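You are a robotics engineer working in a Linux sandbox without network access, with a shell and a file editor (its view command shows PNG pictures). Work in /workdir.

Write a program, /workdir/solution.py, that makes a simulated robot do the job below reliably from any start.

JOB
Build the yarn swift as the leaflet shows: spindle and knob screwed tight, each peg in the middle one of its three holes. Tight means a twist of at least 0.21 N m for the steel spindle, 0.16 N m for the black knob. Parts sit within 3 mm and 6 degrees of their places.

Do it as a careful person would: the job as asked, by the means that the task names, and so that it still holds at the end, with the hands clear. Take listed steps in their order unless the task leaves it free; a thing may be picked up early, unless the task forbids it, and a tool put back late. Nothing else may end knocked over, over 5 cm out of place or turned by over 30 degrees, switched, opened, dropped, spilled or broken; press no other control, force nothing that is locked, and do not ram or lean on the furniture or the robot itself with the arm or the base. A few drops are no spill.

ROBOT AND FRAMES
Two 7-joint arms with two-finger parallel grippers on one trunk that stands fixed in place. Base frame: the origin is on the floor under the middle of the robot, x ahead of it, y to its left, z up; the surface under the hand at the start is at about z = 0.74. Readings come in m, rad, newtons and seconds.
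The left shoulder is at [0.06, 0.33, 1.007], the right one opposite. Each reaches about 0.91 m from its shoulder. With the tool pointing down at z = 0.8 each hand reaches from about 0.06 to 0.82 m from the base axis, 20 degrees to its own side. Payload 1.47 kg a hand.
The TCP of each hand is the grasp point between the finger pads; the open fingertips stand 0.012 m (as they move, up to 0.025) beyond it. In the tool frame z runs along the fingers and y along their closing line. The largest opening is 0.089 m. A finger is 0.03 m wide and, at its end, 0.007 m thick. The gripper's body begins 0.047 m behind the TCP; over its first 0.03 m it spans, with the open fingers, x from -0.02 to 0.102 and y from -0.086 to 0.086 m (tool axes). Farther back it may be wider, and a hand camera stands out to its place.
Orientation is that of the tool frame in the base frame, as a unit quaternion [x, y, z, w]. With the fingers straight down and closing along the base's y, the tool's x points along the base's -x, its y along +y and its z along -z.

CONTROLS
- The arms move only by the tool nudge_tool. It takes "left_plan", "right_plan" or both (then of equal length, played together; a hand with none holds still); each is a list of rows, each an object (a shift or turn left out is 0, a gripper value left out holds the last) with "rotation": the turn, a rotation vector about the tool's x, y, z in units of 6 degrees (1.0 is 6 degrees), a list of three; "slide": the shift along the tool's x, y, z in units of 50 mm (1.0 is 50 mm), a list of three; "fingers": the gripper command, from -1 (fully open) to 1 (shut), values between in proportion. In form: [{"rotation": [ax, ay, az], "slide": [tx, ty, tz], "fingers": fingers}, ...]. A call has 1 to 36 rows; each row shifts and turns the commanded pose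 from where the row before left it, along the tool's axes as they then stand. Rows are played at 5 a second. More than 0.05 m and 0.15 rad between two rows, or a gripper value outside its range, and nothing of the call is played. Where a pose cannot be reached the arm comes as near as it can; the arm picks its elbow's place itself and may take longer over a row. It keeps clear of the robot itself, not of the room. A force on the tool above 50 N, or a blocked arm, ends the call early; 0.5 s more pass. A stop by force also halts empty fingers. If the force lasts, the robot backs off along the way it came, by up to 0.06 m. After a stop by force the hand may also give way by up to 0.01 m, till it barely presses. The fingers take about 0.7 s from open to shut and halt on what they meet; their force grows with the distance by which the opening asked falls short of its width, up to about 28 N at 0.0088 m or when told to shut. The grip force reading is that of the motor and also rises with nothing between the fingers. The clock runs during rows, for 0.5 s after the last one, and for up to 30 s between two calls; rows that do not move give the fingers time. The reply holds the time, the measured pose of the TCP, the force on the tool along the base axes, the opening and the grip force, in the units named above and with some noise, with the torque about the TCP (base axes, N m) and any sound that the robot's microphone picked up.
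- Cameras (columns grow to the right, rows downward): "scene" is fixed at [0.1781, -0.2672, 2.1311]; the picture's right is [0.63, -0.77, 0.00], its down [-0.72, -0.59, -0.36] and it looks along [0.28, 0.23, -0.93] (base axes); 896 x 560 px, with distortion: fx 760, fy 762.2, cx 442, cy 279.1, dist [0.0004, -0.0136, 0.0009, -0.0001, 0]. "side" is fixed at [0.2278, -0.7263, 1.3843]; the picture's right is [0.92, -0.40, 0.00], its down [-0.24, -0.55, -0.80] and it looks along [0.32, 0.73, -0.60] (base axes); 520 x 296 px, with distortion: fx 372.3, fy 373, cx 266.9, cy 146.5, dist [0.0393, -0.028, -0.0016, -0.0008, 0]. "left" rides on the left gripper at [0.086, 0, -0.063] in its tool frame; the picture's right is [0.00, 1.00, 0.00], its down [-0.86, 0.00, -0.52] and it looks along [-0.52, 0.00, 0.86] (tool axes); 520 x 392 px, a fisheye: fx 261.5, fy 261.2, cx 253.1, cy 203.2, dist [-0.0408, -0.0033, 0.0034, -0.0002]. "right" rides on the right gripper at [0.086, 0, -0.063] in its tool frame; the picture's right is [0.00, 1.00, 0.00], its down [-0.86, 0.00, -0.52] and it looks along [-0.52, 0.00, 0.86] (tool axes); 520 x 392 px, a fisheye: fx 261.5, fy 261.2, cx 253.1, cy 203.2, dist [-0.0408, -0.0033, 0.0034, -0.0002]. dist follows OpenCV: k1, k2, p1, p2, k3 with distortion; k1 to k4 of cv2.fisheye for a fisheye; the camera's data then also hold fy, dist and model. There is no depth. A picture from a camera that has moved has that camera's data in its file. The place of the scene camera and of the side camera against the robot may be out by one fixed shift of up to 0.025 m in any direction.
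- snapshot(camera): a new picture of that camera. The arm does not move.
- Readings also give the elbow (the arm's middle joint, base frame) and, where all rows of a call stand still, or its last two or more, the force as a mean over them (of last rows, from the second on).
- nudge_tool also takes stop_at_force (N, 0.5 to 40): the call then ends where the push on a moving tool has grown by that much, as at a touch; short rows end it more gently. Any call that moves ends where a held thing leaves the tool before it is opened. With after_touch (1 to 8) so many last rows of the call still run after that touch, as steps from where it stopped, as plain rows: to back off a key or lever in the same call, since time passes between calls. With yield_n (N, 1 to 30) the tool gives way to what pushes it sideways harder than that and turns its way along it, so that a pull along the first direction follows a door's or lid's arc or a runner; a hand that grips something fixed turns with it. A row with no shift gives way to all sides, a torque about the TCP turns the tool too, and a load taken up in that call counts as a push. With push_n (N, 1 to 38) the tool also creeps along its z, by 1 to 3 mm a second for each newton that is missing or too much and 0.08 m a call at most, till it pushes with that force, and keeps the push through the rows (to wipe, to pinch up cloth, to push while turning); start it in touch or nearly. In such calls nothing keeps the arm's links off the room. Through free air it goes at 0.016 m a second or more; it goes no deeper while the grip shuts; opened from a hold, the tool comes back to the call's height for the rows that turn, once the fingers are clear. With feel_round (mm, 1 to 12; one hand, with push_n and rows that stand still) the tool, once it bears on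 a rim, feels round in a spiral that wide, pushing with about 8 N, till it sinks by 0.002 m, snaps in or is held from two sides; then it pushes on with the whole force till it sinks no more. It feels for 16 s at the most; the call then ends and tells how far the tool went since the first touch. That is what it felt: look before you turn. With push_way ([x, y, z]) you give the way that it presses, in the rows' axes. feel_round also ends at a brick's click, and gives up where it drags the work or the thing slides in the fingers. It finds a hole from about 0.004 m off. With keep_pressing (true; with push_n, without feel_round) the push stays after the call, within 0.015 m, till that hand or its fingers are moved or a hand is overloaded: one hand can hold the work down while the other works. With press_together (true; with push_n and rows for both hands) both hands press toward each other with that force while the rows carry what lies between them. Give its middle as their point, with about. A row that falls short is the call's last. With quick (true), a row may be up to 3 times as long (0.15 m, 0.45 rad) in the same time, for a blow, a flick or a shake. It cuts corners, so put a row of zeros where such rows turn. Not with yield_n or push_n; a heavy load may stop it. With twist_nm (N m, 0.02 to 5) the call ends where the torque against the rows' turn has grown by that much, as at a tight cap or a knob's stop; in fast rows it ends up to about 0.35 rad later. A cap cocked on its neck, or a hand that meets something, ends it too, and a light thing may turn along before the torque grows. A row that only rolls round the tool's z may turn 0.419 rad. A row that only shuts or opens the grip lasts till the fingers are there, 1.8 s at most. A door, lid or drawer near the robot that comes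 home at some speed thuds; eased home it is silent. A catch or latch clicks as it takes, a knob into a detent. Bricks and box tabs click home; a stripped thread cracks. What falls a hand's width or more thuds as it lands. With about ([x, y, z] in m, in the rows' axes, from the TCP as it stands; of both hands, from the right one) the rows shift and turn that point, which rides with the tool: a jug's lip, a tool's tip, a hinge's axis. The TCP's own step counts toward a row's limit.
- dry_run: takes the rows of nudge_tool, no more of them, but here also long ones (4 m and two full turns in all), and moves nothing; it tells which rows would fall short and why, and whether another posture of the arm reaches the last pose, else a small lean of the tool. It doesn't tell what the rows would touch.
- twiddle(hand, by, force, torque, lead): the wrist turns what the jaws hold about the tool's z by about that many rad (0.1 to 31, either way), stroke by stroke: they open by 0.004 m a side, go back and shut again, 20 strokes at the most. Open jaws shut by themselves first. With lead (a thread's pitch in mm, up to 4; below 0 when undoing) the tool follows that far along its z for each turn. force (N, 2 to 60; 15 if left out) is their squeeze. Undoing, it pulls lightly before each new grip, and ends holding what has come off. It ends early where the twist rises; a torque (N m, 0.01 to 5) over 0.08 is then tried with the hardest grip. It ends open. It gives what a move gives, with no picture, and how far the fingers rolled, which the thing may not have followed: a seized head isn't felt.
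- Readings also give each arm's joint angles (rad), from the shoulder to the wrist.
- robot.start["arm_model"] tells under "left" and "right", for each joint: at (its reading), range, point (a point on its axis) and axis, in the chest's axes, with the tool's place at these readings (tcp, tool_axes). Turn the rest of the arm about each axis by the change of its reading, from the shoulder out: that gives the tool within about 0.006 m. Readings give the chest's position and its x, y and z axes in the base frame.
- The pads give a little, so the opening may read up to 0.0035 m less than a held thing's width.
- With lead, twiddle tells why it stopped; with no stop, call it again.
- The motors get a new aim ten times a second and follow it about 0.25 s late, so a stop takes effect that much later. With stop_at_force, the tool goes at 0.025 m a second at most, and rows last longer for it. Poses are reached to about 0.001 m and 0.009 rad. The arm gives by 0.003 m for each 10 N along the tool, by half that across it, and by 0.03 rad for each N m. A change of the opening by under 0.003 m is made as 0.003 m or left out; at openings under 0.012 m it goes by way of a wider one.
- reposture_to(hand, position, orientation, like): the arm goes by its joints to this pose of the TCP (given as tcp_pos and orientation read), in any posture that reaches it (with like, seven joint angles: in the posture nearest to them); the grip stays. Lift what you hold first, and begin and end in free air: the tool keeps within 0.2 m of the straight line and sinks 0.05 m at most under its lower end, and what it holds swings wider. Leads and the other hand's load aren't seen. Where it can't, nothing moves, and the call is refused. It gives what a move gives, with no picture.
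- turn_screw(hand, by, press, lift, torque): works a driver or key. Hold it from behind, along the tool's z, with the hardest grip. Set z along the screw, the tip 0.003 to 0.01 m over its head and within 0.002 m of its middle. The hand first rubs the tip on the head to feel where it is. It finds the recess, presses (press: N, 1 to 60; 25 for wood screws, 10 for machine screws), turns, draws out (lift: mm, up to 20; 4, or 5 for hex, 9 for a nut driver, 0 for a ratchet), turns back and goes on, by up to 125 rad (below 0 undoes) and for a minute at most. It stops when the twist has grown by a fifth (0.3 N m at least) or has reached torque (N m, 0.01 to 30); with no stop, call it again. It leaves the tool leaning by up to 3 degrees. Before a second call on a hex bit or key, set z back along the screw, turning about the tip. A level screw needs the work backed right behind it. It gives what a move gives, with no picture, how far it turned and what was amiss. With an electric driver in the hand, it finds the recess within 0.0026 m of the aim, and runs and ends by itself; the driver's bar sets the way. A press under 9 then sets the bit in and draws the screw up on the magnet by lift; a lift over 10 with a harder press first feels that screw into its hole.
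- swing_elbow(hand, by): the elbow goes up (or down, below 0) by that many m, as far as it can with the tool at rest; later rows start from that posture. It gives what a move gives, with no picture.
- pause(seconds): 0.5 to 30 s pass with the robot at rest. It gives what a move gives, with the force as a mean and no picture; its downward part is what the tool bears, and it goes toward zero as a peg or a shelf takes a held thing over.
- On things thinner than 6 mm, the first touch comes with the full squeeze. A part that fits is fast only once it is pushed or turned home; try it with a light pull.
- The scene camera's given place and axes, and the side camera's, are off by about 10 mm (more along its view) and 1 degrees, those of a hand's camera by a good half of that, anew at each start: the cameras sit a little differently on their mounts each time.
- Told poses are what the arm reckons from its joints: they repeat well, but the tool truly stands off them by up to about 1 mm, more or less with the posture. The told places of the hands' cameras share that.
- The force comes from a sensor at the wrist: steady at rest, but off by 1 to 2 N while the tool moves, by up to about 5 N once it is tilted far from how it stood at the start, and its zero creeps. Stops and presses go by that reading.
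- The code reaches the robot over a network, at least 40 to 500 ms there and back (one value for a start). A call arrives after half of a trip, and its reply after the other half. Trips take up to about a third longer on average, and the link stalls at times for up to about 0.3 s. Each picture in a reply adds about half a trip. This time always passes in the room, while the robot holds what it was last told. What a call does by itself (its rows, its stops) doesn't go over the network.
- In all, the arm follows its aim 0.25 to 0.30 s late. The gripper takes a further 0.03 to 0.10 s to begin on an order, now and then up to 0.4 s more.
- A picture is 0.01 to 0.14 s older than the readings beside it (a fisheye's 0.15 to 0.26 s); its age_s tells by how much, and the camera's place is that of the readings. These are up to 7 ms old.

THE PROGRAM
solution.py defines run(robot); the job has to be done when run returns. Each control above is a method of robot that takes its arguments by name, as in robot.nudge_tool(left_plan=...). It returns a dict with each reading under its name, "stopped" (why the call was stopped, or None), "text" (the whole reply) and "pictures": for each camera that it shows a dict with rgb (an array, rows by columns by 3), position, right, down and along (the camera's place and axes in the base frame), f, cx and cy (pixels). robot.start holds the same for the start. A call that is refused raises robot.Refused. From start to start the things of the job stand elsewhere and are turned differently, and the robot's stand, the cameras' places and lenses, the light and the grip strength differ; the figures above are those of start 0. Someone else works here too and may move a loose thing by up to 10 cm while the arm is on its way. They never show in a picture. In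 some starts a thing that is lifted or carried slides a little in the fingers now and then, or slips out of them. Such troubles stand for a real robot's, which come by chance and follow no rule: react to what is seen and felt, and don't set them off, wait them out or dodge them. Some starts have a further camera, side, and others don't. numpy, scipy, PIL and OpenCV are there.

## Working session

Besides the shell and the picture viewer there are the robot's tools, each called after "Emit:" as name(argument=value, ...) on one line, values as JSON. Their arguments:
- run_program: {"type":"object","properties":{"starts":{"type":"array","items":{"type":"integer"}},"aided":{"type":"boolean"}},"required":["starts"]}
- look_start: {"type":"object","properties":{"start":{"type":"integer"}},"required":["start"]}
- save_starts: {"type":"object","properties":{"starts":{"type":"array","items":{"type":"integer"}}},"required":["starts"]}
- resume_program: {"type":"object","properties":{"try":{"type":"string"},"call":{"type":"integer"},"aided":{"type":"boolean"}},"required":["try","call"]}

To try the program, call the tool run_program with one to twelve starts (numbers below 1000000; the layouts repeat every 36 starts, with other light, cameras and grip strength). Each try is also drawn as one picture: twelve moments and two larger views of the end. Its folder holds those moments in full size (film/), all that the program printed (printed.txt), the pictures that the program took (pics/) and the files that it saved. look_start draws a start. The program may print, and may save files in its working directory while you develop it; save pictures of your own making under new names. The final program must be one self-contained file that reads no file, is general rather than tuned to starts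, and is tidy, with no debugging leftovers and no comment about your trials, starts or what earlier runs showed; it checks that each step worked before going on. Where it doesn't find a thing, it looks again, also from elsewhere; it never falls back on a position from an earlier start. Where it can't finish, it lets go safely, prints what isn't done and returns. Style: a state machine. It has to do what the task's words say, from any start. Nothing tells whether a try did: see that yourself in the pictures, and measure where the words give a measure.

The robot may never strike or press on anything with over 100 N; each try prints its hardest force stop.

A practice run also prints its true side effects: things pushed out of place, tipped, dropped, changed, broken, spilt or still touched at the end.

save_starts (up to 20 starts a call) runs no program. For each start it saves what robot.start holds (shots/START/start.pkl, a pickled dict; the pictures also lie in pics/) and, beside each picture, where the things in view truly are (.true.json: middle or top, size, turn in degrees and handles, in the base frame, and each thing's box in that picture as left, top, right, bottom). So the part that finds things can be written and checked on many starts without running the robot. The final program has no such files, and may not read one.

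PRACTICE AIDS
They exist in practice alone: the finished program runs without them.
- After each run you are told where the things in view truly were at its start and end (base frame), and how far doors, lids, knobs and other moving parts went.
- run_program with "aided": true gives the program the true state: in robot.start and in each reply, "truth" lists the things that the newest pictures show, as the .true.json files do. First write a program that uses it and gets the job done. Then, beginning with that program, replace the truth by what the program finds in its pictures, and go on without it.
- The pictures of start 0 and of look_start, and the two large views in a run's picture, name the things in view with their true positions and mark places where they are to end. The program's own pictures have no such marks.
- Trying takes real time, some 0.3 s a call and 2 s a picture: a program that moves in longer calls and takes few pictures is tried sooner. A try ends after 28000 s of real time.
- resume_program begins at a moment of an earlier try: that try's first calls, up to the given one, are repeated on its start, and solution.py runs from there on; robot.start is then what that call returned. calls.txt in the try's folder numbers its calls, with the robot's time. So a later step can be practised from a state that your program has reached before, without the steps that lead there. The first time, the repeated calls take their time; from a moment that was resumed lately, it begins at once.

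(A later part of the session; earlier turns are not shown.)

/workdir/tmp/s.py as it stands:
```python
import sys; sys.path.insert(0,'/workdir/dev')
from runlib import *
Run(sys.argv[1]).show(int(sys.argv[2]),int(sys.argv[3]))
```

```bash
cd /workdir; awk '$1>=400 && $1<=480' runs/033_start28/notes.txt | grep -v cross | cut -c1-170; echo; awk '$1>=85 && $1<=135' runs/033_start67/notes.txt | grep -v cross | cut -c1-170;  python3 tmp/s.py 033_start67 90 104 | cut -c1-200
```

```text
400 t=1010 CHECK upper ring
   401 swift [-0.38 -0.10 0.0] [52.8 144.0 97.4 -172.6]
   401 check upper ring [-0.32 0.35 1.5] 0.57 18 28
401 t=1010 FETCH knob
   401 plan right right 1.39 0.00 3.16 60.00
   403 sight knob [3.6 -1.1 0.00] 0.91 38
   405 grip 29.20 28.10 [0.90 -1.0 0.60]
406 t=1022 MOUNT knob
   408 slid? 0.81 18 23 0.95 23 24
   408   ERR knob [-2.1 1.9 0.65] tilt 0 0.30
   408 load 1 [1.1 -0.02 0.05] [0.01 0.09 -0.00] 0.81 18
   408 swift [-0.01 -0.49 0.0] [52.7 143.7 97.3 -172.6]
   408 aim spindle [-0.72 0.61 0.00] 0.69 19
   413 gap 2.55 [0.90 -0.80 0.90]
413 t=1035 SCREW knob
   414 stroke 4.55 [-0.17 0.44 0.02] [1.0 -1.1 3.0]
   415 pull False 8.00 -0.30
   415 MISHAP its thread has not caught
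415 t=1045 RECOVER knob
416 t=1046 SEARCH knob
   420 missing []
420 t=1057 MOUNT knob
   422 slid? 0.80 17 22 0.89 22 24
   422   ERR knob [-2.4 1.4 0.12] tilt 0 0.27
   422 load 1 [-0.02 -0.15 0.03] [0.01 0.15 -0.00] 0.80 17
   422 swift [-0.01 0.07 0.0] [52.8 143.7 97.4 -172.5]
   422 aim spindle [-0.56 0.48 -0.00] 0.85 21
   427 gap 2.62 [1.0 -0.50 1.0]
427 t=1072 SCREW knob
   428 stroke 4.56 [0.17 0.22 0.25] [0.90 -0.80 3.5]
   429 pull False 7.50 -0.80
   429 MISHAP its thread has not caught
429 t=1083 RECOVER knob
430 t=1084 SEARCH knob
   434 missing []
434 t=1094 MOUNT knob
   436 slid? 0.81 18 22 0.90 21 23
   436   ERR knob [-1.9 1.4 0.19] tilt 0 0.14
   436 load 1 [0.16 0.09 0.03] [0.00 0.12 -0.00] 0.81 18
   436 swift [0.01 -0.20 0.0] [52.8 144.0 97.4 -172.5]
   436 aim spindle [-0.02 0.17 -0.00] 0.71 19
   441 gap 2.39 [1.1 -0.60 0.90]
441 t=1109 SCREW knob
   442 stroke 4.56 [-0.39 1.2 0.18] [0.70 -1.0 1.6]
   443 pull False 7.40 0.20
   443 MISHAP its thread has not caught
443 t=1120 RECOVER knob
444 t=1121 SEARCH knob
   448 missing []
448 t=1132 SET_DOWN knob
   450 slid? 0.70 15 22 0.84 20 23
   450   ERR knob [2.4 1.3 -0.03] tilt 0 0.32
   450 load 1 [-0.12 0.18 0.02] [-0.00 0.18 -0.00] 0.70 15
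   452 put 0.37
453 t=1143 FETCH knob
   453 plan left left 0.84 0.00 3.08 60.00
   456 sight knob [-2.4 -1.5 0.00] 0.96 41
   458 grip 29.50 27.60 [-1.3 -0.80 -0.20]
459 t=1159 MOUNT knob
   461 load 1 [0.39 -0.28 0.01] [0.00 0.06 -0.00] 0.97 21
   461 swift [0.09 -0.72 0.0] [52.9 144.3 97.6 -172.3]
   461 aim spindle [-0.18 0.35 -0.00] 0.92 21
   466 gap 2.19 [-0.80 -0.60 -0.40]
466 t=1172 SCREW knob
   467 stroke 4.66 [-0.42 0.30 -3.0] [-1.0 -0.40 3.7]
   468 pull True 0.00 0.10
   471 stroke 9.90 [0.38 0.10 -0.11] [-1.3 0.10 1.8] -0.03 False
   473 stroke 15.14 [-0.12 -0.10 -4.5] [-2.4 0.40 2.5] -0.01 False
   475 stroke 20.38 [-0.12 0.10 -5.3] [-2.0 0.80 3.0] -0.02 False
   477 stroke 25.62 [-0.12 0.10 -5.9] [-1.0 0.40 1.9] -0.03 False
   479 stroke 30.86 [0.68 -0.10 -6.7] [-0.60 0.80 1.5] -0.06 False

   86 slid? 0.84 123 132 0.84 123 132
   86 load 2 [-0.13 -0.20 -0.88] [-0.18 -0.74 -0.00] 0.84 123
87 t=200 MOUNT spindle
   89 load 1 [0.58 0.25 -0.02] [0.15 0.45 0.00] 0.99 46
   89 swift [0.06 -0.13 0.0] [70.1 159.9]
   89 aim walnut foot [0.12 -0.10 -0.00] 0.99 70
   93 gap -0.22 [0.20 0.30 -0.10]
93 t=215 SCREW spindle
   94 stroke 4.68 [0.16 -0.40 -1.6] [0.10 0.0 2.8]
   95 pull False 7.90 -0.20
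   95 MISHAP its thread has not caught
95 t=227 RECOVER spindle
96 t=228 SEARCH spindle
   100 missing []
100 t=238 MOUNT spindle
   102 slid? 0.90 43 46 0.98 43 44
   102 load 1 [-0.09 -0.03 -0.01] [0.04 0.15 0.00] 0.90 43
   102 swift [0.0 0.0 0.0] [70.1 159.9]
   102 MISHAP the swift is not where it was
102 t=241 RECOVER spindle
103 t=242 SEARCH spindle
   107 missing ['swift']
   109 load 1 [-0.14 0.03 -0.02] [0.00 0.32 -0.00] 1.00 45
   111 put 24.52
   111 MISHAP the spindle does not come to rest on the table there
111 t=263 RECOVER spindle
112 t=269 SEARCH spindle
   116 missing ['swift']
   118 load 1 [0.05 0.03 0.00] [0.05 -0.12 0.00] 0.98 46
   120 put 10.91
   120 MISHAP the spindle does not come to rest on the table there
120 t=287 RECOVER spindle
121 t=293 SEARCH spindle
   125 missing ['swift']
   127 load 1 [0.28 -0.04 -0.01] [-0.14 0.17 -0.00] 1.00 48
   129 put 33.02
   129 MISHAP the spindle does not come to rest on the table there
129 t=309 RECOVER spindle
130 t=314 SEARCH spindle
   134 missing ['swift']
   135 !! right hand out of reach, approached as far as the arm can: row 8 (row 8: joint 1 at its end (1 is at the shoulder); short by 0.025 m and 0.07 rad)
   135 travel fell short right [-25.3 50.7 -78.3] [3.06, -0.972, -1.607, 1.545, -0.974, 1.553, 0.236]
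90 nudge r 1 {} t208.2 [ 521.6 -100.7  883. ] F [-0.4, 0.4, -0.3] M [-0.07, -0.05, 0.0] w8.0 
91 nudge r 3 {} t209.5 [520.7 -99.5 871.4] F [0.0, 0.4, -0.3] M [-0.06, 0.0, 0.0] w8.0 
92 nudge r 3 {} t210.7 [521.8 -99.9 872.2] F [-0.1, 0.3, -0.3] M [-0.05, -0.01, 0.0] w8.0 
93 nudge r 20 {'stop_at_force': 3.0} t215.0 [521.9 -99.4 850.8] F [0.2, 0.3, -0.1] M [-0.05, -0.02, 0.01] w8.0 stopped in row 19 (right hand): the force on the tool changed by as much as was asked; th
94 nudge r 34 {'push_n': 3, 'twist_nm': 0.13} t222.4 [521.9 -99.6 849.9] F [0.1, 0.0, 2.8] M [-0.04, -0.03, 0.02] w8.0 
95 nudge r 14 {'stop_at_force': 1.8} t226.6 [522.2 -98.5 857.8] F [0.0, 0.0, -0.5] M [-0.01, 0.0, 0.0] w8.0 
96 nudge r 5 {'stop_at_force': 6} t228.2 [521.8 -99.6 874.3] F [0.1, 0.4, -0.4] M [-0.06, 0.02, 0.0] w8.0 
97 nudge r 22 {} t233.3 [552.7 -98.  919.6] F [-0.2, 0.0, -0.3] M [0.0, -0.02, 0.0] w8.0 
98 snap right
99 nudge r 17 {} t237.5 [517.  -68.7 919.7] F [0.2, 0.2, -0.3] M [-0.03, 0.02, 0.0] w8.0 
100 snap right
101 nudge r 11 {} t240.8 [520.7 -99.6 890. ] F [-0.1, 0.2, -0.3] M [-0.04, -0.02, 0.0] w8.0 
102 snap right
103 nudge r 1 {'stop_at_force': 6} t242.5 [520.7 -99.6 890. ] F [-0.1, -0.1, -0.3] M [0.0, -0.01, 0.0] w8.0 
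104 nudge r 25 {} t248.2 [551.4 -99.7 919.5] F [0.1, 0.5, -0.5] M [-0.09, 0.02, -0.01] w8.0 
```

```bash
cd /workdir; awk '$1>=134' runs/033_start67/notes.txt | grep -v cross | cut -c1-260 | head -30;  python3 tmp/s.py 033_start67 125 140 | cut -c1-200; cat src/d_plan.py
```

```text
   134 missing ['swift']
   135 !! right hand out of reach, approached as far as the arm can: row 8 (row 8: joint 1 at its end (1 is at the shoulder); short by 0.025 m and 0.07 rad)
   135 travel fell short right [-25.3 50.7 -78.3] [3.06, -0.972, -1.607, 1.545, -0.974, 1.553, 0.236]
   136 !! right hand out of reach, approached as far as the arm can: row 1 (row 1: joint 1 at its end (1 is at the shoulder); short by 0.015 m and 0.0 rad)
   137 REFUSED reposture_to it found no way there; nothing moved
   137 MISHAP reposture_to was refused: it found no way there; nothing moved
137 t=329 RECOVER spindle
138 t=330 SEARCH spindle
   142 missing ['swift']
   143 !! right hand out of reach, approached as far as the arm can: row 8 (row 8: joint 1 at its end (1 is at the shoulder); short by 0.028 m and 0.07 rad)
   143 travel fell short right [-28.0 52.9 -78.4] [3.063, -0.967, -1.616, 1.536, -0.967, 1.56, 0.223]
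   144 !! right hand out of reach, approached as far as the arm can: row 1 (row 1: joint 1 at its end (1 is at the shoulder); short by 0.015 m and 0.0 rad)
   145 REFUSED reposture_to it found no way there; nothing moved
   145 MISHAP reposture_to was refused: it found no way there; nothing moved
145 t=344 RECOVER spindle
146 t=345 SEARCH spindle
   150 missing ['swift']
   151 !! right hand out of reach, approached as far as the arm can: row 8 (row 8: joint 1 at its end (1 is at the shoulder); short by 0.024 m and 0.052 rad)
   151 travel fell short right [-24.1 51.6 -77.8] [3.06, -0.951, -1.625, 1.55, -0.949, 1.539, 0.234]
   152 !! right hand out of reach, approached as far as the arm can: row 1 (row 1: joint 1 at its end (1 is at the shoulder); short by 0.011 m and 0.0 rad)
   153 REFUSED reposture_to it found no way there; nothing moved
   153 MISHAP reposture_to was refused: it found no way there; nothing moved
153 t=360 RECOVER spindle
154 t=362 SEARCH spindle
   158 missing ['swift']
   159 !! right hand out of reach, approached as far as the arm can: row 8 (row 8: joint 1 at its end (1 is at the shoulder); short by 0.026 m and 0.07 rad)
   159 travel fell short right [-25.8 52.2 -78.2] [3.056, -0.995, -1.587, 1.543, -0.993, 1.573, 0.239]
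   160 !! right hand out of reach, approached as far as the arm can: row 1 (row 1: joint 1 at its end (1 is at the shoulder); short by 0.015 m and 0.0 rad)
   161 REFUSED reposture_to it found no way there; nothing moved
   161 MISHAP reposture_to was refused: it found no way there; nothing moved
125 snap right
126 nudge r 14 {} t306.8 [396.2 101.7 883.9] F [-0.1, 0.2, -3.7] M [-0.03, -0.02, 0.0] w8.0 
127 snap right
128 nudge r 1 {} t307.8 [397.3 101.9 878.4] F [-0.3, 0.5, -4.4] M [-0.06, -0.02, 0.0] w8.0 
129 nudge r 15 {'stop_at_force': 3.0} t309.3 [396.7 102.9 872. ] F [-0.3, 0.3, -2.4] M [-0.02, -0.09, 0.0] w8.0 stopped in row 5 (right hand): the force on the tool changed by as much as was asked; th
130 nudge r 22 {'stop_at_force': 6} t314.4 [397.9 102.1 958.2] F [0.1, 0.4, -4.2] M [-0.05, 0.04, -0.01] w8.0 
131 nudge r 13 {} t317.6 [549.8 -99.7 918.5] F [0.0, -0.1, -3.8] M [0.01, 0.02, 0.0] w8.0 
132 snap right
133 nudge r 17 {} t321.9 [515.6 -70.5 920.5] F [-0.3, 0.0, -4.3] M [-0.01, -0.05, -0.02] w8.0 
134 snap right
135 nudge r 14 {} t327.9 [422.2 111.2 962.3] F [-0.2, 0.4, -4.0] M [-0.07, -0.02, 0.0] w8.0 
136 nudge r 3 {} t328.8 [423.1 109.8 968.7] F [-0.3, 0.0, -4.4] M [0.0, -0.02, 0.0] w8.0 
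137 reposture_to it found no way there; nothing moved
138 nudge r 1 {'stop_at_force': 6} t329.7 [422.9 110.  968.9] F [-0.4, -0.1, -4.0] M [-0.01, -0.05, 0.0] w8.0 
139 nudge r 14 {} t333.2 [549.8 -99.7 920.8] F [-0.1, 0.1, -4.2] M [-0.02, 0.01, 0.0] w8.0 
140 snap right


# ---------------------------------------------------------------------------------------------
# Ways to hold the parts
# ---------------------------------------------------------------------------------------------

ARMS, FEET = ("beech arm", "walnut arm"), ("beech foot", "walnut foot")
BARS = ARMS + FEET


@dataclass(eq=False)
class Grip:
    """The tool's pose in a part's frame. mounts: whether the part can be fitted while held so."""
    tool: np.ndarray
    width: float
    cost: float
    mounts: bool


def pinch(width, point, tilt=0, aside=0, depth=0, frame=np.eye(4), cost=0.0, mounts=False):
    """A grip (mm, degrees) with a point of the part depth behind the fingertips and aside from their middle."""
    tool = frame @ moved(pointing_down(0, tilt * DEG), np.array(point) * MM)
    return Grip(tool @ shift(-aside * MM, 0, depth * MM - fingertip(width * MM)), width * MM, cost, mounts)


def bar_grips(shape, places, tilts, rolls=(0,)):
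    """Grips across a bar's +x half, tilted along it and rolled about it.

    places: distances from its middle, below zero with the camera outside, and their costs.
    """
    grips = []
    for (place, cost), tilt, roll in itertools.product(places, tilts, rolls):
        slant = abs(wrap(roll, 90))
        width, height = np.ptp(shape.corners, axis=0)[[2, 1] if round(roll / 90) % 2 else [1, 2]] / MM
        low = 2.5 + 15 * abs(np.sin(tilt * DEG)) + (width / 2 + 13) * np.sin(slant * DEG) - height / 2
        frame = shift(*shape.middle) @ turn(z=np.pi * (place < 0)) @ turn(x=roll * DEG)
        grips.append(pinch(width + slant / 8, (place, 0, low), tilt, frame=frame, mounts=roll == 0,
                           cost=cost + abs(tilt) / 40 + slant / 2))
    return grips


def drum_grips(width, height, mounts):
    """Grips across a round part from all slants, firm ones and ones that keep clear of the table."""
    return [pinch(width, (0, 0, height), tilt, aside, depth, mounts=mounts,
                  cost=cost + abs(np.sin(tilt * DEG)) + abs(aside) / 15)
            for tilt in range(-180, 180, 12) for aside in (-9, 0, 9) for depth, cost in ((0.5, 3.5), (2.5, 1.4), (6, 0.5))]


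BAR_PLACES = ((42, 0), (-42, 0.8), (70, 2.5), (-70, 3.3))
LEANING_GRIPS = {kind: bar_grips(SHAPES[kind], BAR_PLACES, (0, 15, -15), (9, -9, 16, -16)) for kind in BARS}
GRIPS = {kind: bar_grips(SHAPES[kind], BAR_PLACES, (0, 15, -15, 30), (0, 90, -90, 180)) for kind in BARS}
GRIPS.update({
    "spacer": [pinch(27, (0, 0, 12), mounts=True)] + drum_grips(27, 16, True),
    "ring": [pinch(26.5, (0, 0, 1.5), mounts=True)] + drum_grips(26.5, 4.5, True),
    "knob": [pinch(30, (0, 0, 6), mounts=True)] + drum_grips(30, 13, False),
    "spindle": [pinch(8, (0, 0, 75), mounts=True), pinch(8, (0, 0, 84), cost=1.5, mounts=True),
                *(pinch(29.5, (0, 0, 29), side * tilt, 0, 6, cost=abs(tilt - 90) / 40)
                  for side in (-1, 1) for tilt in (70, 90, 110, 125)),
                *(pinch(16, (0, 0, radius), 0, aside, frame=shift(z=29 * MM) @ turn(x=np.pi / 2), cost=radius / 4 + abs(aside) / 12)
                  for radius in (7, 9) for aside in (-8, 0, 8)),
                *(pinch(8, (0, 0, place), side * tilt, 0, depth, cost=1 + abs(place - 35) / 30 + abs(tilt - 98) / 30)
                  for side in (-1, 1) for place, tilt, depth in (
                      (3, 98, 10), (3, 120, 9), (58, 98, 6), (68, 98, 5), (80, 98, 4), (95, 98, 3),
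                      (57, 80, 4), (57, 68, 2), (72, 80, 2.5), (72, 68, 0)))],
    "peg": [pinch(14, (0, 0, 35), mounts=True), pinch(14, (0, 0, 44), cost=2.0, mounts=True),
            *(pinch(14, (0, 0, place), side * (90 + tilt), 0, depth, cost=place / 30 + abs(tilt) / 15)
              for side in (-1, 1) for place in (20, 50, 75)
              for tilt, depth in ((0, 4), (20, 1), (-20, 1), (35, -3), (-35, -3)))],
})
FOOT_HOLDS = bar_grips(SHAPES["beech foot"], ((84, 0),), (-25, -33, -41, -50)) + \
    bar_grips(SHAPES["beech foot"], ((-84, 0.3),), (20, 33))
ARM_HOLDS = bar_grips(SHAPES["beech arm"], ((147, 0),), (0, -15, -30)) + \
    bar_grips(SHAPES["beech arm"], ((-147, 0.3),), (0, 15, 30))
COLLAR_HOLDS = [pinch(29.5, (0, 0, 28), -40, -8, 1.5), pinch(29.5, (0, 0, 28), -33, -8, 1.5, cost=0.5)]


@lru_cache(maxsize=None)
def symmetries(kind, step=15):
    """The turns, in a part's frame, that leave it looking the same."""
    if kind in BARS:
        return [np.eye(4), turn(z=np.pi)]
    middle = SHAPES[kind].middle
    flips = [np.eye(4), shift(*middle) @ turn(y=np.pi) @ shift(*-middle)][:2 if kind in ("spacer", "ring") else 1]
    return [flip @ turn(z=angle * DEG) for flip in flips for angle in range(0, 360, step)]


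# ---------------------------------------------------------------------------------------------
# Planning
# ---------------------------------------------------------------------------------------------

HOVER = 55 * MM
STANDOFF = 65 * MM


class Relief:
    """A height map of what stands on the table. The hands come to everything from straight above."""

    ORIGIN, SIZE = np.array([-0.1, -0.8]), np.array([650, 800])
    CROWDING = ((0, 8.0), (1, 4.0), (2, 2.0), (3, 1.0), (5, 0.3), (7, 0.0))

    def __init__(self, points):
        heights = np.full(self.SIZE, TABLE, np.float32)
        np.maximum.at(heights, self.cells(points), points[:, 2])
        self.maps = {0: cv2.morphologyEx(heights, cv2.MORPH_CLOSE, np.ones((5, 5)))}

    def cells(self, points):
        cells = np.clip(np.rint((points[..., :2] - self.ORIGIN) / CELL).astype(int), 0, self.SIZE - 1)
        return cells[..., 0], cells[..., 1]

    def widened(self, margin):
        if margin not in self.maps:
            self.maps[margin] = cv2.dilate(self.maps[0], cv2.getStructuringElement(cv2.MORPH_ELLIPSE, (2 * margin + 1,) * 2))
        return self.maps[margin]

    def rise(self, points, margin=12):
        """How far the points must rise to be over everything within margin cells of them."""
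        return (self.widened(margin)[self.cells(points)] - points[:, 2]).max()

    def crowding(self, tool, opening):
        """A cost for how close the gripper comes to things beside it; infinity if it touches."""
        skin = gripper(opening).skin
        points = apply(tool, skin)
        points[:, 2] -= 4 * MM * ramp(fingertip(opening) - skin[:, 2], 0.01, 0.04)
        cells, crowding = self.cells(points), np.inf
        for margin, cost in self.CROWDING:
            if (self.widened(margin)[cells] > points[:, 2] - 0.5 * MM).any():
                break
            crowding = cost
        return crowding

    def distances(self):
        """How far each cell is from the nearest thing."""
        return cv2.distanceTransform((self.maps[0] < TABLE + 2 * MM).astype(np.uint8), cv2.DIST_L2, 5) * CELL


@dataclass
class Stance:
    """A hand at a part that is turned by variant, and how wide the hand opens there."""
    cost: float
    hand: str
    grip: Grip
    variant: np.ndarray
    opening: float

    def tool(self, part_pose):
        return part_pose @ self.variant @ self.grip.tool


@dataclass
class Transfer:
    """How a part is taken and set down. With a meeting it changes hands there, in the receiver's stance."""
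    cost: float
    take: Stance
    give: Stance
    meeting: np.ndarray = None
    receiver: Stance = None


def cheapest(options):
    return min((option for option in options if option), key=lambda option: option.cost, default=None)


@lru_cache(maxsize=None)
def shared_grips(kind, first, second):
    """The turns of the second grip at which a hand can take the part over from one with the first."""
    def gap(relative, openings, backs):
        points = apply(relative, gripper(openings[1]).skin)
        return min(gripper(openings[0]).distance(points + back).min() for back in backs)

    variants, ways = [], (0, 0.5 * STANDOFF, STANDOFF)
    for variant in symmetries(kind, 45):
        relative = inverse(first.tool) @ variant @ second.tool
        if (gap(relative, (first.width, second.width + 0.024), [-way * relative[:3, 2] for way in ways]) > 5 * MM
                and gap(relative, (first.width + 0.016, second.width), [way * UP for way in ways]) > 5 * MM):
            variants.append(variant)
    return variants


class Planner:
    """Chooses stances among the things on the table.

    The targets are about to be gripped. failures: how often each hand and grip has led to a mishap.
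    """

    def __init__(self, arms, obstacles, targets, failures):
        self.arms, self.failures = arms, failures
        self.bare = Relief(obstacles)
        self.full = Relief(np.vstack([obstacles] + [body.skin() for body in targets])) if targets else self.bare

    def stance(self, hand, grip, part_pose, variants, taking=True, rise=HOVER, sequel=lambda tool: [], penalty=lambda tool: 0):
        """The best stance with this grip, or None. sequel: the poses that the hand goes on to; penalty: a further cost."""
        arm, relief, best = self.arms[hand], self.full if taking else self.bare, None
        tools = [part_pose @ variant @ grip.tool for variant in variants]
        doubt = 3 * max(self.failures[hand, grip] - 1, 0)
        strains = [doubt + max(arm.strain(each) + penalty(each) for each in [tool, *sequel(tool)]) for tool in tools]
        for k in np.argsort(strains):
            limit, later = best.cost if best else np.inf, sequel(tools[k])
            if strains[k] >= limit:
                break
            shut = max(self.bare.crowding(tool, grip.width) for tool in [tools[k], *later])
            if strains[k] + shut >= limit:
                continue
            crowding, opening = min((relief.crowding(tools[k], grip.width + play) + abs(play - 0.022) * 10, grip.width + play)
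                                    for play in (0.030, 0.022, 0.016, 0.012, 0.008))
            cost = strains[k] + max(shut, crowding)
            if cost < limit and arm.reaches(tools[k], moved(tools[k], rise * UP), *later[-1:]):
                best = Stance(cost, hand, grip, variants[k], opening)
        return best

    def hold(self, hands, grips, part_pose, variants, **options):
        """The best stance of any of the hands with any of the grips, or None."""
        stances = [self.stance(hand, grip, part_pose, variants, **options) for hand in hands for grip in grips]
        return min(filter(None, stances), key=lambda stance: stance.cost + stance.grip.cost, default=None)

    def carry(self, body, grips, goal, variants, hands=HANDS, **options):
        """The best way to take the part to the goal in one hand, or None."""
        best = None
        for grip, hand in itertools.product(sorted(grips, key=lambda grip: grip.cost), hands):
            if best and grip.cost + 2.0 >= best.cost:
                break
            take = self.stance(hand, grip, body.pose, symmetries(body.kind))
            if give := take and self.stance(hand, grip, goal, variants, False, **options):
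                best = cheapest([best, Transfer(grip.cost + take.cost + give.cost, take, give)])
        return best

    def hand_over(self, body, grips, goal, variants, hands=HANDS, **options):
        """The best way to take the part in one hand and bring it to the goal in the other, or None."""
        takes = [self.stance(OTHER[hand], grip, body.pose, symmetries(body.kind)) for hand in hands for grip in GRIPS[body.kind]]
        gives = [self.stance(hand, grip, goal, variants, False, **options) for hand in hands for grip in grips]
        pairs = [Transfer(take.cost + take.grip.cost + give.cost + give.grip.cost, take, give)
                 for take, give in itertools.product(filter(None, takes), filter(None, gives)) if take.hand != give.hand]
        for pair in sorted(pairs, key=lambda pair: pair.cost):
            for variant, meeting in self.meetings(body, pair):
                pair.meeting, pair.receiver = meeting, Stance(0.0, pair.give.hand, pair.give.grip, variant, pair.give.grip.width + 0.024)
                return pair
        return None

    def meetings(self, body, pair):
        """Poses in the air at which both hands can hold the part, with the turn of the receiver's grip.

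        Crossed closing lines come first, since each pair of pads then squares the part for the other.
        """
        giver, receiver, options = self.arms[pair.take.hand], self.arms[pair.give.hand], []
        first = pair.take.grip.tool
        for variant in shared_grips(body.kind, pair.take.grip, pair.give.grip):
            second = variant @ pair.give.grip.tool
            across, down = unit((first - second)[:3, 2]), (first + second)[:3, 2]
            downs = [unit(down)] if norm(down) > 0.3 else [unit(np.cross(across, side * first[:3, 1])) for side in (-1, 1)]
            for down, heading, x, y in itertools.product(downs, (60, 90, 120), (0.42, 0.52), (-0.1, 0.0, 0.1)):
                upright = pose(np.array([across, np.cross(across, down), -down]))
                meeting = shift(x, y, TABLE + 0.15) @ turn(z=-giver.side * heading * DEG) @ upright @ shift(*-body.shape.middle)
                strain = giver.strain(meeting @ first) + receiver.strain(meeting @ second)
                options.append((strain + abs(y) + 5 * abs(first[:3, 1] @ second[:3, 1]), variant, meeting))
        for cost, variant, meeting in sorted(options, key=lambda option: option[0]):
            tools = [meeting @ first, meeting @ variant @ pair.give.grip.tool]
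            if np.isfinite(cost):
                points = np.vstack([body.at(meeting).skin()] + [apply(tool, gripper(0.06).skin) for tool in tools])
                lift = (max(self.bare.rise(points), TABLE + 0.04 - points[:, 2].min()) + 0.025) * UP
                if all(arm.reaches(moved(tool, lift), moved(tool, lift) @ shift(z=-STANDOFF))
                       for arm, tool in zip((giver, receiver), tools)):
                    yield variant, moved(meeting, lift)

    def free_spots(self, body, attitude, area, site, keep_out, for_both):
        """Poses in which the part can lie on a clear spot away from the site, the best first."""
        distances, spots = self.bare.distances(), []
        places = np.mgrid[area[0, 0]:area[1, 0]:0.015, area[0, 1]:area[1, 1]:0.015, TABLE:TABLE + 0.5].reshape(3, -1).T
        near, far = np.sort([norm((places - arm.pivots[0])[:, :2]) for arm in self.arms.values()], 0)
        costs = norm(places - body.middle) + 4 * np.maximum((far if for_both else near) - 0.62, 0) + 4 * np.maximum(0.3 - near, 0)
        costs += 20 * np.maximum(0.31 - places[:, 0], 0)
        for angle in np.arange(0, 360, 15) * DEG:
            lying = turn(z=angle) @ resting(body.kind, attitude)
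            skin = apply(lying, body.shape.skin)[:, :2]
            points = places[:, None, :2] + np.unique(np.rint(skin / 0.012), axis=0) * 0.012
            room = np.minimum(distances[self.bare.cells(points)], norm(points - site[:2]) - keep_out + 0.03).min(1)
            inside = ((points > area[0]) & (points < area[1])).all((1, 2))
            merit = np.where(inside & (room > 0.025), costs + 8 * np.maximum(0.05 - room, 0), np.inf)
            spots.append((merit.min(), moved(lying, places[merit.argmin()])))
        spots.sort(key=lambda spot: spot[0])
        turns = symmetries(body.kind, 90) if len(body.shape.drums) and abs(attitude[2, 2]) < 0.99 else [np.eye(4)]
        return [spot @ each for merit, spot in spots if np.isfinite(merit) and merit < spots[0][0] + 0.12 for each in turns]

    def viewpoint(self, place, hands, points, avoid):
        """A hand and a pose for it that looks down at the place aslant, from a heading unlike those to avoid.

        The points ride on the tool and stay clear of everything.
        """
        options = []
        for hand, heading, tilt in itertools.product(hands, np.arange(0, 360, 20) * DEG, np.array([-15, 0, 15]) * DEG):
            tool = pointing_down(heading, tilt)
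            tool = moved(tool, place + [0, 0, 0.01] - apply(tool, [-0.03, 0, 0.13]))
            tool = moved(tool, max(self.bare.rise(apply(tool, points)) + 0.03, 0) * UP)
            alike = sum(abs(wrap(heading - other)) < 90 * DEG for other in avoid)
            options.append((self.arms[hand].strain(tool) + 3 * alike + 10 * tool[2, 3] + (tilt < 0), hand, tool))
        for _, hand, tool in sorted(options, key=lambda option: option[0]):
            if self.arms[hand].reaches(tool):
                return hand, tool
        raise Mishap("no hand can look at that place")

    def route(self, hand, start, goal, points, floor):
        """Poses a row apart that take the points, which ride on the tool, over everything on the way."""
        arm = self.arms[hand]
        ends = [np.r_[tool[:3, 3], arm.twist(tool), attitude_of(tool)[1]] for tool in (start, goal)]
        change = ends[1] - ends[0]
        turning = abs(change[3] + arm.azimuth(goal[:3, 3]) - arm.azimuth(start[:3, 3]))
        count = int(max(norm(change[:3]) / 0.035, np.hypot(turning, norm(change[4:])) / 0.125)) + 1
        tools = [moved(turn(*v[4:]) @ pose(arm.upright(v[:3], v[3])[:3, :3]), v[:3]) for v in np.linspace(*ends, count + 1)]
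        heights = []
        for tool in tools:
            placed = apply(tool, points)
            heights.append(tool[2, 3] + max(self.bare.rise(placed) + 0.015, floor - placed[:, 2].min(), 0))
        heights = np.minimum(np.maximum.accumulate(heights), np.maximum.accumulate(heights[::-1])[::-1])
        heights = cv2.dilate(heights, np.ones(3)).ravel()
        corners = [start, *(arm.drawn_in(moved(tool, (height - tool[2, 3]) * UP)) for tool, height in zip(tools, heights)), goal]
        return [step for a, b in zip(corners, corners[1:]) if not np.allclose(a, b, atol=0.3 * MM)
                for step in straight(a, b, 0.045)]
```

```bash
cd /workdir; grep -c "travel fell short" runs/02[5-9]_*/notes.txt runs/03*_*/notes.txt | grep -v ":0"; grep -h -A1 "travel fell short" runs/02[5-9]_*/notes.txt runs/03[0-3]_*/notes.txt | cut -c1-160 | head -50; grep -l REFUSED runs/02[5-9]_*/notes.txt runs/03*_*/notes.txt
```

```text
runs/025_start1/notes.txt:9
runs/025_start2/notes.txt:3
runs/025_start4/notes.txt:1
runs/025_start7/notes.txt:6
runs/028_start11/notes.txt:1
runs/029_start20/notes.txt:10
runs/033_start28/notes.txt:2
runs/033_start67/notes.txt:9
runs/033_start69/notes.txt:1
   115 travel fell short left [52.3 -155.9 -190.8] [-1.222, -0.723, 1.398, 1.684, 0.253, 1.508, 0.956]
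   117 REFUSED reposture_to it found no way there; nothing moved
--
   121 travel fell short right [-160.1 -502.5 183.1] [1.356, 1.089, -1.044, 1.178, 0.56, 1.424, -1.223]
   122 !! right hand out of reach, approached as far as the arm can: row 1 (row 1: the arm would meet the other arm; short by 0.026 m and 0.0 rad)
--
   138 travel fell short right [-233.7 -482.1 191.2] [0.663, 1.288, 0.185, 0.37, -0.449, 1.724, -0.565]
   139 !! right hand out of reach, approached as far as the arm can: row 1 (row 1: the arm is stretched; short by 0.01 m and 0.0 rad)
--
   155 travel fell short right [-235.8 -479.1 191.3] [0.627, 1.248, 0.272, 0.449, -0.518, 1.698, -0.532]
   156 !! right hand out of reach, approached as far as the arm can: row 1 (row 1: the arm is stretched; short by 0.01 m and 0.0 rad)
--
   172 travel fell short right [-237.6 -479.4 189.9] [0.642, 1.265, 0.22, 0.41, -0.471, 1.703, -0.543]
   173 !! right hand out of reach, approached as far as the arm can: row 1 (row 1: the arm is stretched; short by 0.01 m and 0.0 rad)
--
   189 travel fell short right [-246.0 -464.5 186.7] [0.613, 1.283, 0.262, 0.368, -0.506, 1.731, -0.51]
   190 !! right hand out of reach, approached as far as the arm can: row 1 (row 1: the arm is stretched; short by 0.01 m and 0.0 rad)
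--
   202 travel fell short left [66.0 -193.3 -185.7] [-2.033, 0.077, 2.648, 1.819, -0.431, 1.517, 1.377]
   204 REFUSED reposture_to it found no way there; nothing moved
--
   208 travel fell short right [-238.3 -474.9 187.5] [0.627, 1.279, 0.281, 0.38, -0.522, 1.73, -0.532]
   209 !! right hand out of reach, approached as far as the arm can: row 1 (row 1: the arm is stretched; short by 0.01 m and 0.0 rad)
--
   221 travel fell short left [64.9 -193.7 -184.7] [-2.018, 0.086, 2.635, 1.831, -0.442, 1.506, 1.389]
   223 REFUSED reposture_to it found no way there; nothing moved
--
   460 travel fell short left [-27.3 542.6 22.3] [0.654, 0.33, 0.559, 1.625, -0.747, 1.417, 1.944]
   461 !! left hand out of reach, approached as far as the arm can: row 1 (row 1: the arm would meet the other arm; short by 0.022 m and 0.0 rad)
--
   465 travel fell short left [-26.5 542.9 -11.4] [0.667, 0.316, 0.56, 1.55, -0.731, 1.489, 1.897]
   467 REFUSED reposture_to it found no way there; nothing moved
--
   470 travel fell short left [-27.0 542.8 -43.2] [0.681, 0.314, 0.559, 1.468, -0.724, 1.56, 1.852]
   478 missing []
--
   483 travel fell short left [24.1 -81.4 -23.4] [-2.107, -1.1, 1.763, 1.028, -2.072, -1.662, 3.063]
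   484 !! left hand out of reach, approached as far as the arm can: row 1 (row 1: joint 6, 7 at its end (1 is at the shoulder); short by 0.018 m and 0.0 rad)
--
   342 travel fell short left [-39.4 588.1 47.2] [-1.611, -0.508, 2.594, 1.47, -0.286, 1.253, 1.581]
   343 !! left hand out of reach, approached as far as the arm can: row 1 (row 1: the arm would meet the other arm; short by 0.024 m and 0.0 rad)
--
   405 travel fell short left [-39.6 596.9 7.5] [-1.176, -0.723, 2.0, 1.475, -0.063, 1.197, 1.454]
   406 !! left hand out of reach, approached as far as the arm can: row 1 (row 1: the arm would meet the other arm; short by 0.008 m and 0.0 rad)
--
   468 travel fell short left [-42.4 595.6 26.1] [0.489, 0.621, 0.953, 1.405, -1.052, 1.583, 1.96]
   469 !! left hand out of reach, approached as far as the arm can: row 1 (row 1: the arm would meet the other arm; short by 0.025 m and 0.0 rad)
--
   530 travel fell short left [-42.4 597.3 7.8] [-1.19, -0.728, 2.007, 1.461, -0.061, 1.206, 1.449]
   531 !! left hand out of reach, approached as far as the arm can: row 1 (row 1: the arm would meet the other arm; short by 0.008 m and 0.0 rad)
runs/025_start1/notes.txt
runs/025_start2/notes.txt
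runs/028_start20/notes.txt
runs/033_start28/notes.txt
runs/033_start67/notes.txt
```

```bash
cd /workdir; for r in 028_start11 028_start20 029_start20 033_start28 033_start69; do echo == $r; grep -B4 -A6 -E "travel fell short|REFUSED" runs/$r/notes.txt | grep -v cross | cut -c1-190 | head -34; done
```

```text
== 028_start11
   268 torque 0.29 0.00 21.92 foot=-53 spin=3 knob=-66
271 t=673 TURN_ARMS peg 1
   271 turn walnut arm right 1.38 35.32
   272 !! right hand out of reach, approached as far as the arm can: row 13 (row 13: joint 1 at its end (1 is at the shoulder); short by 0.009 m and 0.105 rad)
   272 travel fell short right [-6.1 6.8 0.23] [3.061, -1.075, -1.583, 1.765, 1.993, -1.428, -1.393]
   273 !! right hand out of reach, approached as far as the arm can: row 2 (row 2: joint 1 at its end (1 is at the shoulder); short by 0.017 m and 0.017 rad)
   276 swift [-0.16 -0.04 0.0] [36.0 127.2 71.5 162.2]
   278 grip 28.10 27.80 [0.40 -0.40 -0.10]
   279 turned [0.70 -0.30 0.10]
== 028_start20
403 t=988 MOUNT peg 2
   405 swift [-5.6 -12.1 0.0] [4.8 94.5 36.0 125.7]
   406 REFUSED nudge_tool row 1 steps farther than a row can; nothing moved
   406 MISHAP nudge_tool was refused: row 1 steps farther than a row can; nothing moved
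406 t=993 RECOVER peg 2
409 t=1001 SEARCH peg 2
   413 missing []
   417 measure 0.85 43 50
   417   ERR peg [0.05 4.2 -1.8] tilt 0 1.85
== 029_start20
   195 check walnut arm [-0.59 -0.19 -1.0] 1.00 137 137
195 t=496 FETCH upper ring
   195 plan right right 4.27 0.00 1.99 48.50
   197 !! right hand out of reach, approached as far as the arm can: row 18 (row 18: the arm is stretched; short by 0.009 m and 0.017 rad)
   197 travel fell short right [6.5 7.3 -61.2] [0.37, 1.218, 0.319, 0.389, -0.297, 1.553, -0.799]
   198 !! right hand out of reach, approached as far as the arm can: row 1 (row 1: the arm is stretched; short by 0.02 m and 0.0 rad)
   198 MISHAP the right arm cannot reach its goal
198 t=511 RECOVER upper ring
   199 !! right hand out of reach, approached as far as the arm can: row 2 (row 2: the arm is stretched; short by 0.006 m and 0.0 rad)
200 t=517 SEARCH upper ring
   205 missing []
205 t=534 FETCH upper ring
   205 plan right right 4.05 0.00 1.99 56.50
   207 !! right hand out of reach, approached as far as the arm can: row 18 (row 18: the arm is stretched; short by 0.008 m and 0.017 rad)
   207 travel fell short right [4.8 5.7 -48.4] [0.407, 1.274, 0.178, 0.311, -0.173, 1.562, -0.836]
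   208 !! right hand out of reach, approached as far as the arm can: row 1 (row 1: the arm is stretched; short by 0.017 m and 0.0 rad)
   208 MISHAP the right arm cannot reach its goal
208 t=550 RECOVER upper ring
   209 !! right hand out of reach, approached as far as the arm can: row 3 (row 3: the arm is stretched; short by 0.013 m and 0.0 rad)
210 t=557 SEARCH upper ring
   215 missing []
215 t=572 FETCH upper ring
   215 plan right right 4.05 0.00 1.99 56.50
   217 !! right hand out of reach, approached as far as the arm can: row 18 (row 18: the arm is stretched; short by 0.007 m and 0.017 rad)
   217 travel fell short right [5.1 6.0 -49.4] [0.428, 1.239, 0.024, 0.368, -0.019, 1.538, -0.86]
   218 !! right hand out of reach, approached as far as the arm can: row 1 (row 1: the arm is stretched; short by 0.018 m and 0.0 rad)
   218 MISHAP the right arm cannot reach its goal
218 t=589 RECOVER upper ring
   219 !! right hand out of reach, approached as far as the arm can: row 3 (row 3: the arm is stretched; short by 0.016 m and 0.0 rad)
220 t=595 SEARCH upper ring
   225 missing []
225 t=611 FETCH upper ring
   225 plan right right 4.30 0.00 1.99 56.50
   227 !! right hand out of reach, approached as far as the arm can: row 18 (row 18: the arm is stretched; short by 0.008 m and 0.0 rad)
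== 033_start28
   137 missing ['swift']
   138 !! right hand out of reach, approached as far as the arm can: row 11 (row 11: joint 1 at its end (1 is at the shoulder); short by 0.007 m and 0.052 rad)
   138 travel fell short right [-17.2 35.7 -74.8] [3.058, -1.049, -1.599, 1.435, -1.07, 1.578, 0.873]
   139 !! right hand out of reach, approached as far as the arm can: row 1 (row 1: joint 1 at its end (1 is at the shoulder); short by 0.017 m and 0.0 rad)
   140 REFUSED reposture_to it found no way there; nothing moved
   140 MISHAP reposture_to was refused: it found no way there; nothing moved
140 t=344 RECOVER spindle
141 t=345 SEARCH spindle
--
   145 missing ['swift']
   146 !! right hand out of reach, approached as far as the arm can: row 11 (row 11: joint 1 at its end (1 is at the shoulder); short by 0.007 m and 0.052 rad)
   146 travel fell short right [-17.2 34.6 -74.8] [3.061, -1.025, -1.627, 1.435, -1.04, 1.557, 0.855]
   147 !! right hand out of reach, approached as far as the arm can: row 1 (row 1: joint 1 at its end (1 is at the shoulder); short by 0.017 m and 0.0 rad)
   150   ERR spindle [-0.09 -0.87 -3.4] tilt 2 0.27
   150 load 1 [-0.57 0.06 -0.01] [-0.03 -0.13 0.00] 0.98 49
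   152 put 24.76
   152 MISHAP the spindle does not come to rest on the table there
152 t=368 RECOVER spindle
== 033_start69
   529 swift [0.69 0.20 0.0] [111.6 -157.8 -154.0 -64.8]
529 t=1190 FETCH peg 4
   529 plan left left 1.63 0.00 1.03 44.00
   530 !! left hand out of reach, approached as far as the arm can: row 8 (row 8: joint 6, 7 at its end (1 is at the shoulder); short by 0.018 m and 0.07 rad)
   530 travel fell short left [71.9 69.3 -9.4] [0.007, 1.281, 1.203, 0.469, 2.019, -1.669, -3.046]
   531 !! left hand out of reach, approached as far as the arm can: row 1 (row 1: joint 6, 7 at its end (1 is at the shoulder); short by 0.017 m and 0.0 rad)
   534 sight block [-0.20 -0.19 -0.00] 0.99 137
   537 grip 13.90 28.30 [0.10 1.0 0.30]
538 t=1209 MOUNT peg 4
```

```bash
cd /workdir; awk '$1>=660 && $1<=695' runs/033_start43/notes.txt | grep -v cross | cut -c1-200;  cat tmp/top.py; python3 tmp/top.py 033_start43:685
```

```text
   661 gap 12.92 [0.30 1.5 0.20]
   664 gap 12.32 [0.60 0.60 0.40]
664 t=1536 PRESS peg 3
   665 !! heard: thud
   667 touch -5.80
   669 press 12 [-0.99 0.22 -3.7] -2.00 [0.10 0.90 -0.40] [0.80 -0.90 1.5]
   672 touch -5.80
674 t=1557 CHECK peg 3
   675 swift [-0.13 0.00 0.0] [128.7 -140.5 -64.9 26.0]
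   675   ERR peg [-50.8 24.4 99.9] tilt 106 0.00
   675 check peg 3 [0.21 0.39 0.00] 0.03 1 28
   675 MISHAP the peg 3 is not at its place
675 t=1557 RECOVER peg 3
679 t=1568 SEARCH peg 3
   685 rivals [None, None, None, (array([517., -41., 761.]), 107, np.float64(0.89), 75)]
   685 find peg [516.9 -41.2 760.9] 107.36 0.89
   685 missing []
685 t=1585 FETCH peg 3
   685 MISHAP there is no way to grip the peg
685 t=1585 RECOVER peg 3
687 t=1596 SEARCH peg 3
   694 missing []
694 t=1615 FETCH peg 3
   694 MISHAP there is no way to grip the peg
694 t=1615 RECOVER peg 3
import sys; sys.path.insert(0,'/workdir/dev')
from runlib import *
def top(b,S=700):
    im=np.full((int(0.9*S),int(1.3*S),3),235,np.uint8)
    def px(p): return np.rint(np.c_[(0.75-p[:,1])*S,(1.1-p[:,0])*S]).astype(np.int32)
    for p in px(b.scene.clutter): cv2.circle(im,tuple(map(int,p)),1,(160,160,255),-1)
    for body in b.scene.bodies():
        for h in body.shape.hulls: cv2.fillConvexPoly(im,cv2.convexHull(px(apply(body.pose,h))),{'beech':(120,190,230),'walnut':(40,70,130),'brass':(0,200,200),'black':(0,0,0),'steel':(120,120,120)}.get(body.shape.material,(200,255,200)))
    a=px(b.scene.area); cv2.rectangle(im,tuple(map(int,a[0])),tuple(map(int,a[1])),(255,0,0))
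    c=tuple(map(int,px(b.scene.swift.centre[None])[0]))
    for r in (0.125,0.19): cv2.circle(im,c,int(r*S),(0,150,0))
    return im
if __name__=='__main__':
    ims=[top(Run(a.split(':')[0]).builder(int(a.split(':')[1]))) for a in sys.argv[1:]]
    cv2.imwrite('/workdir/tmp/a.png',np.hstack(ims))
```

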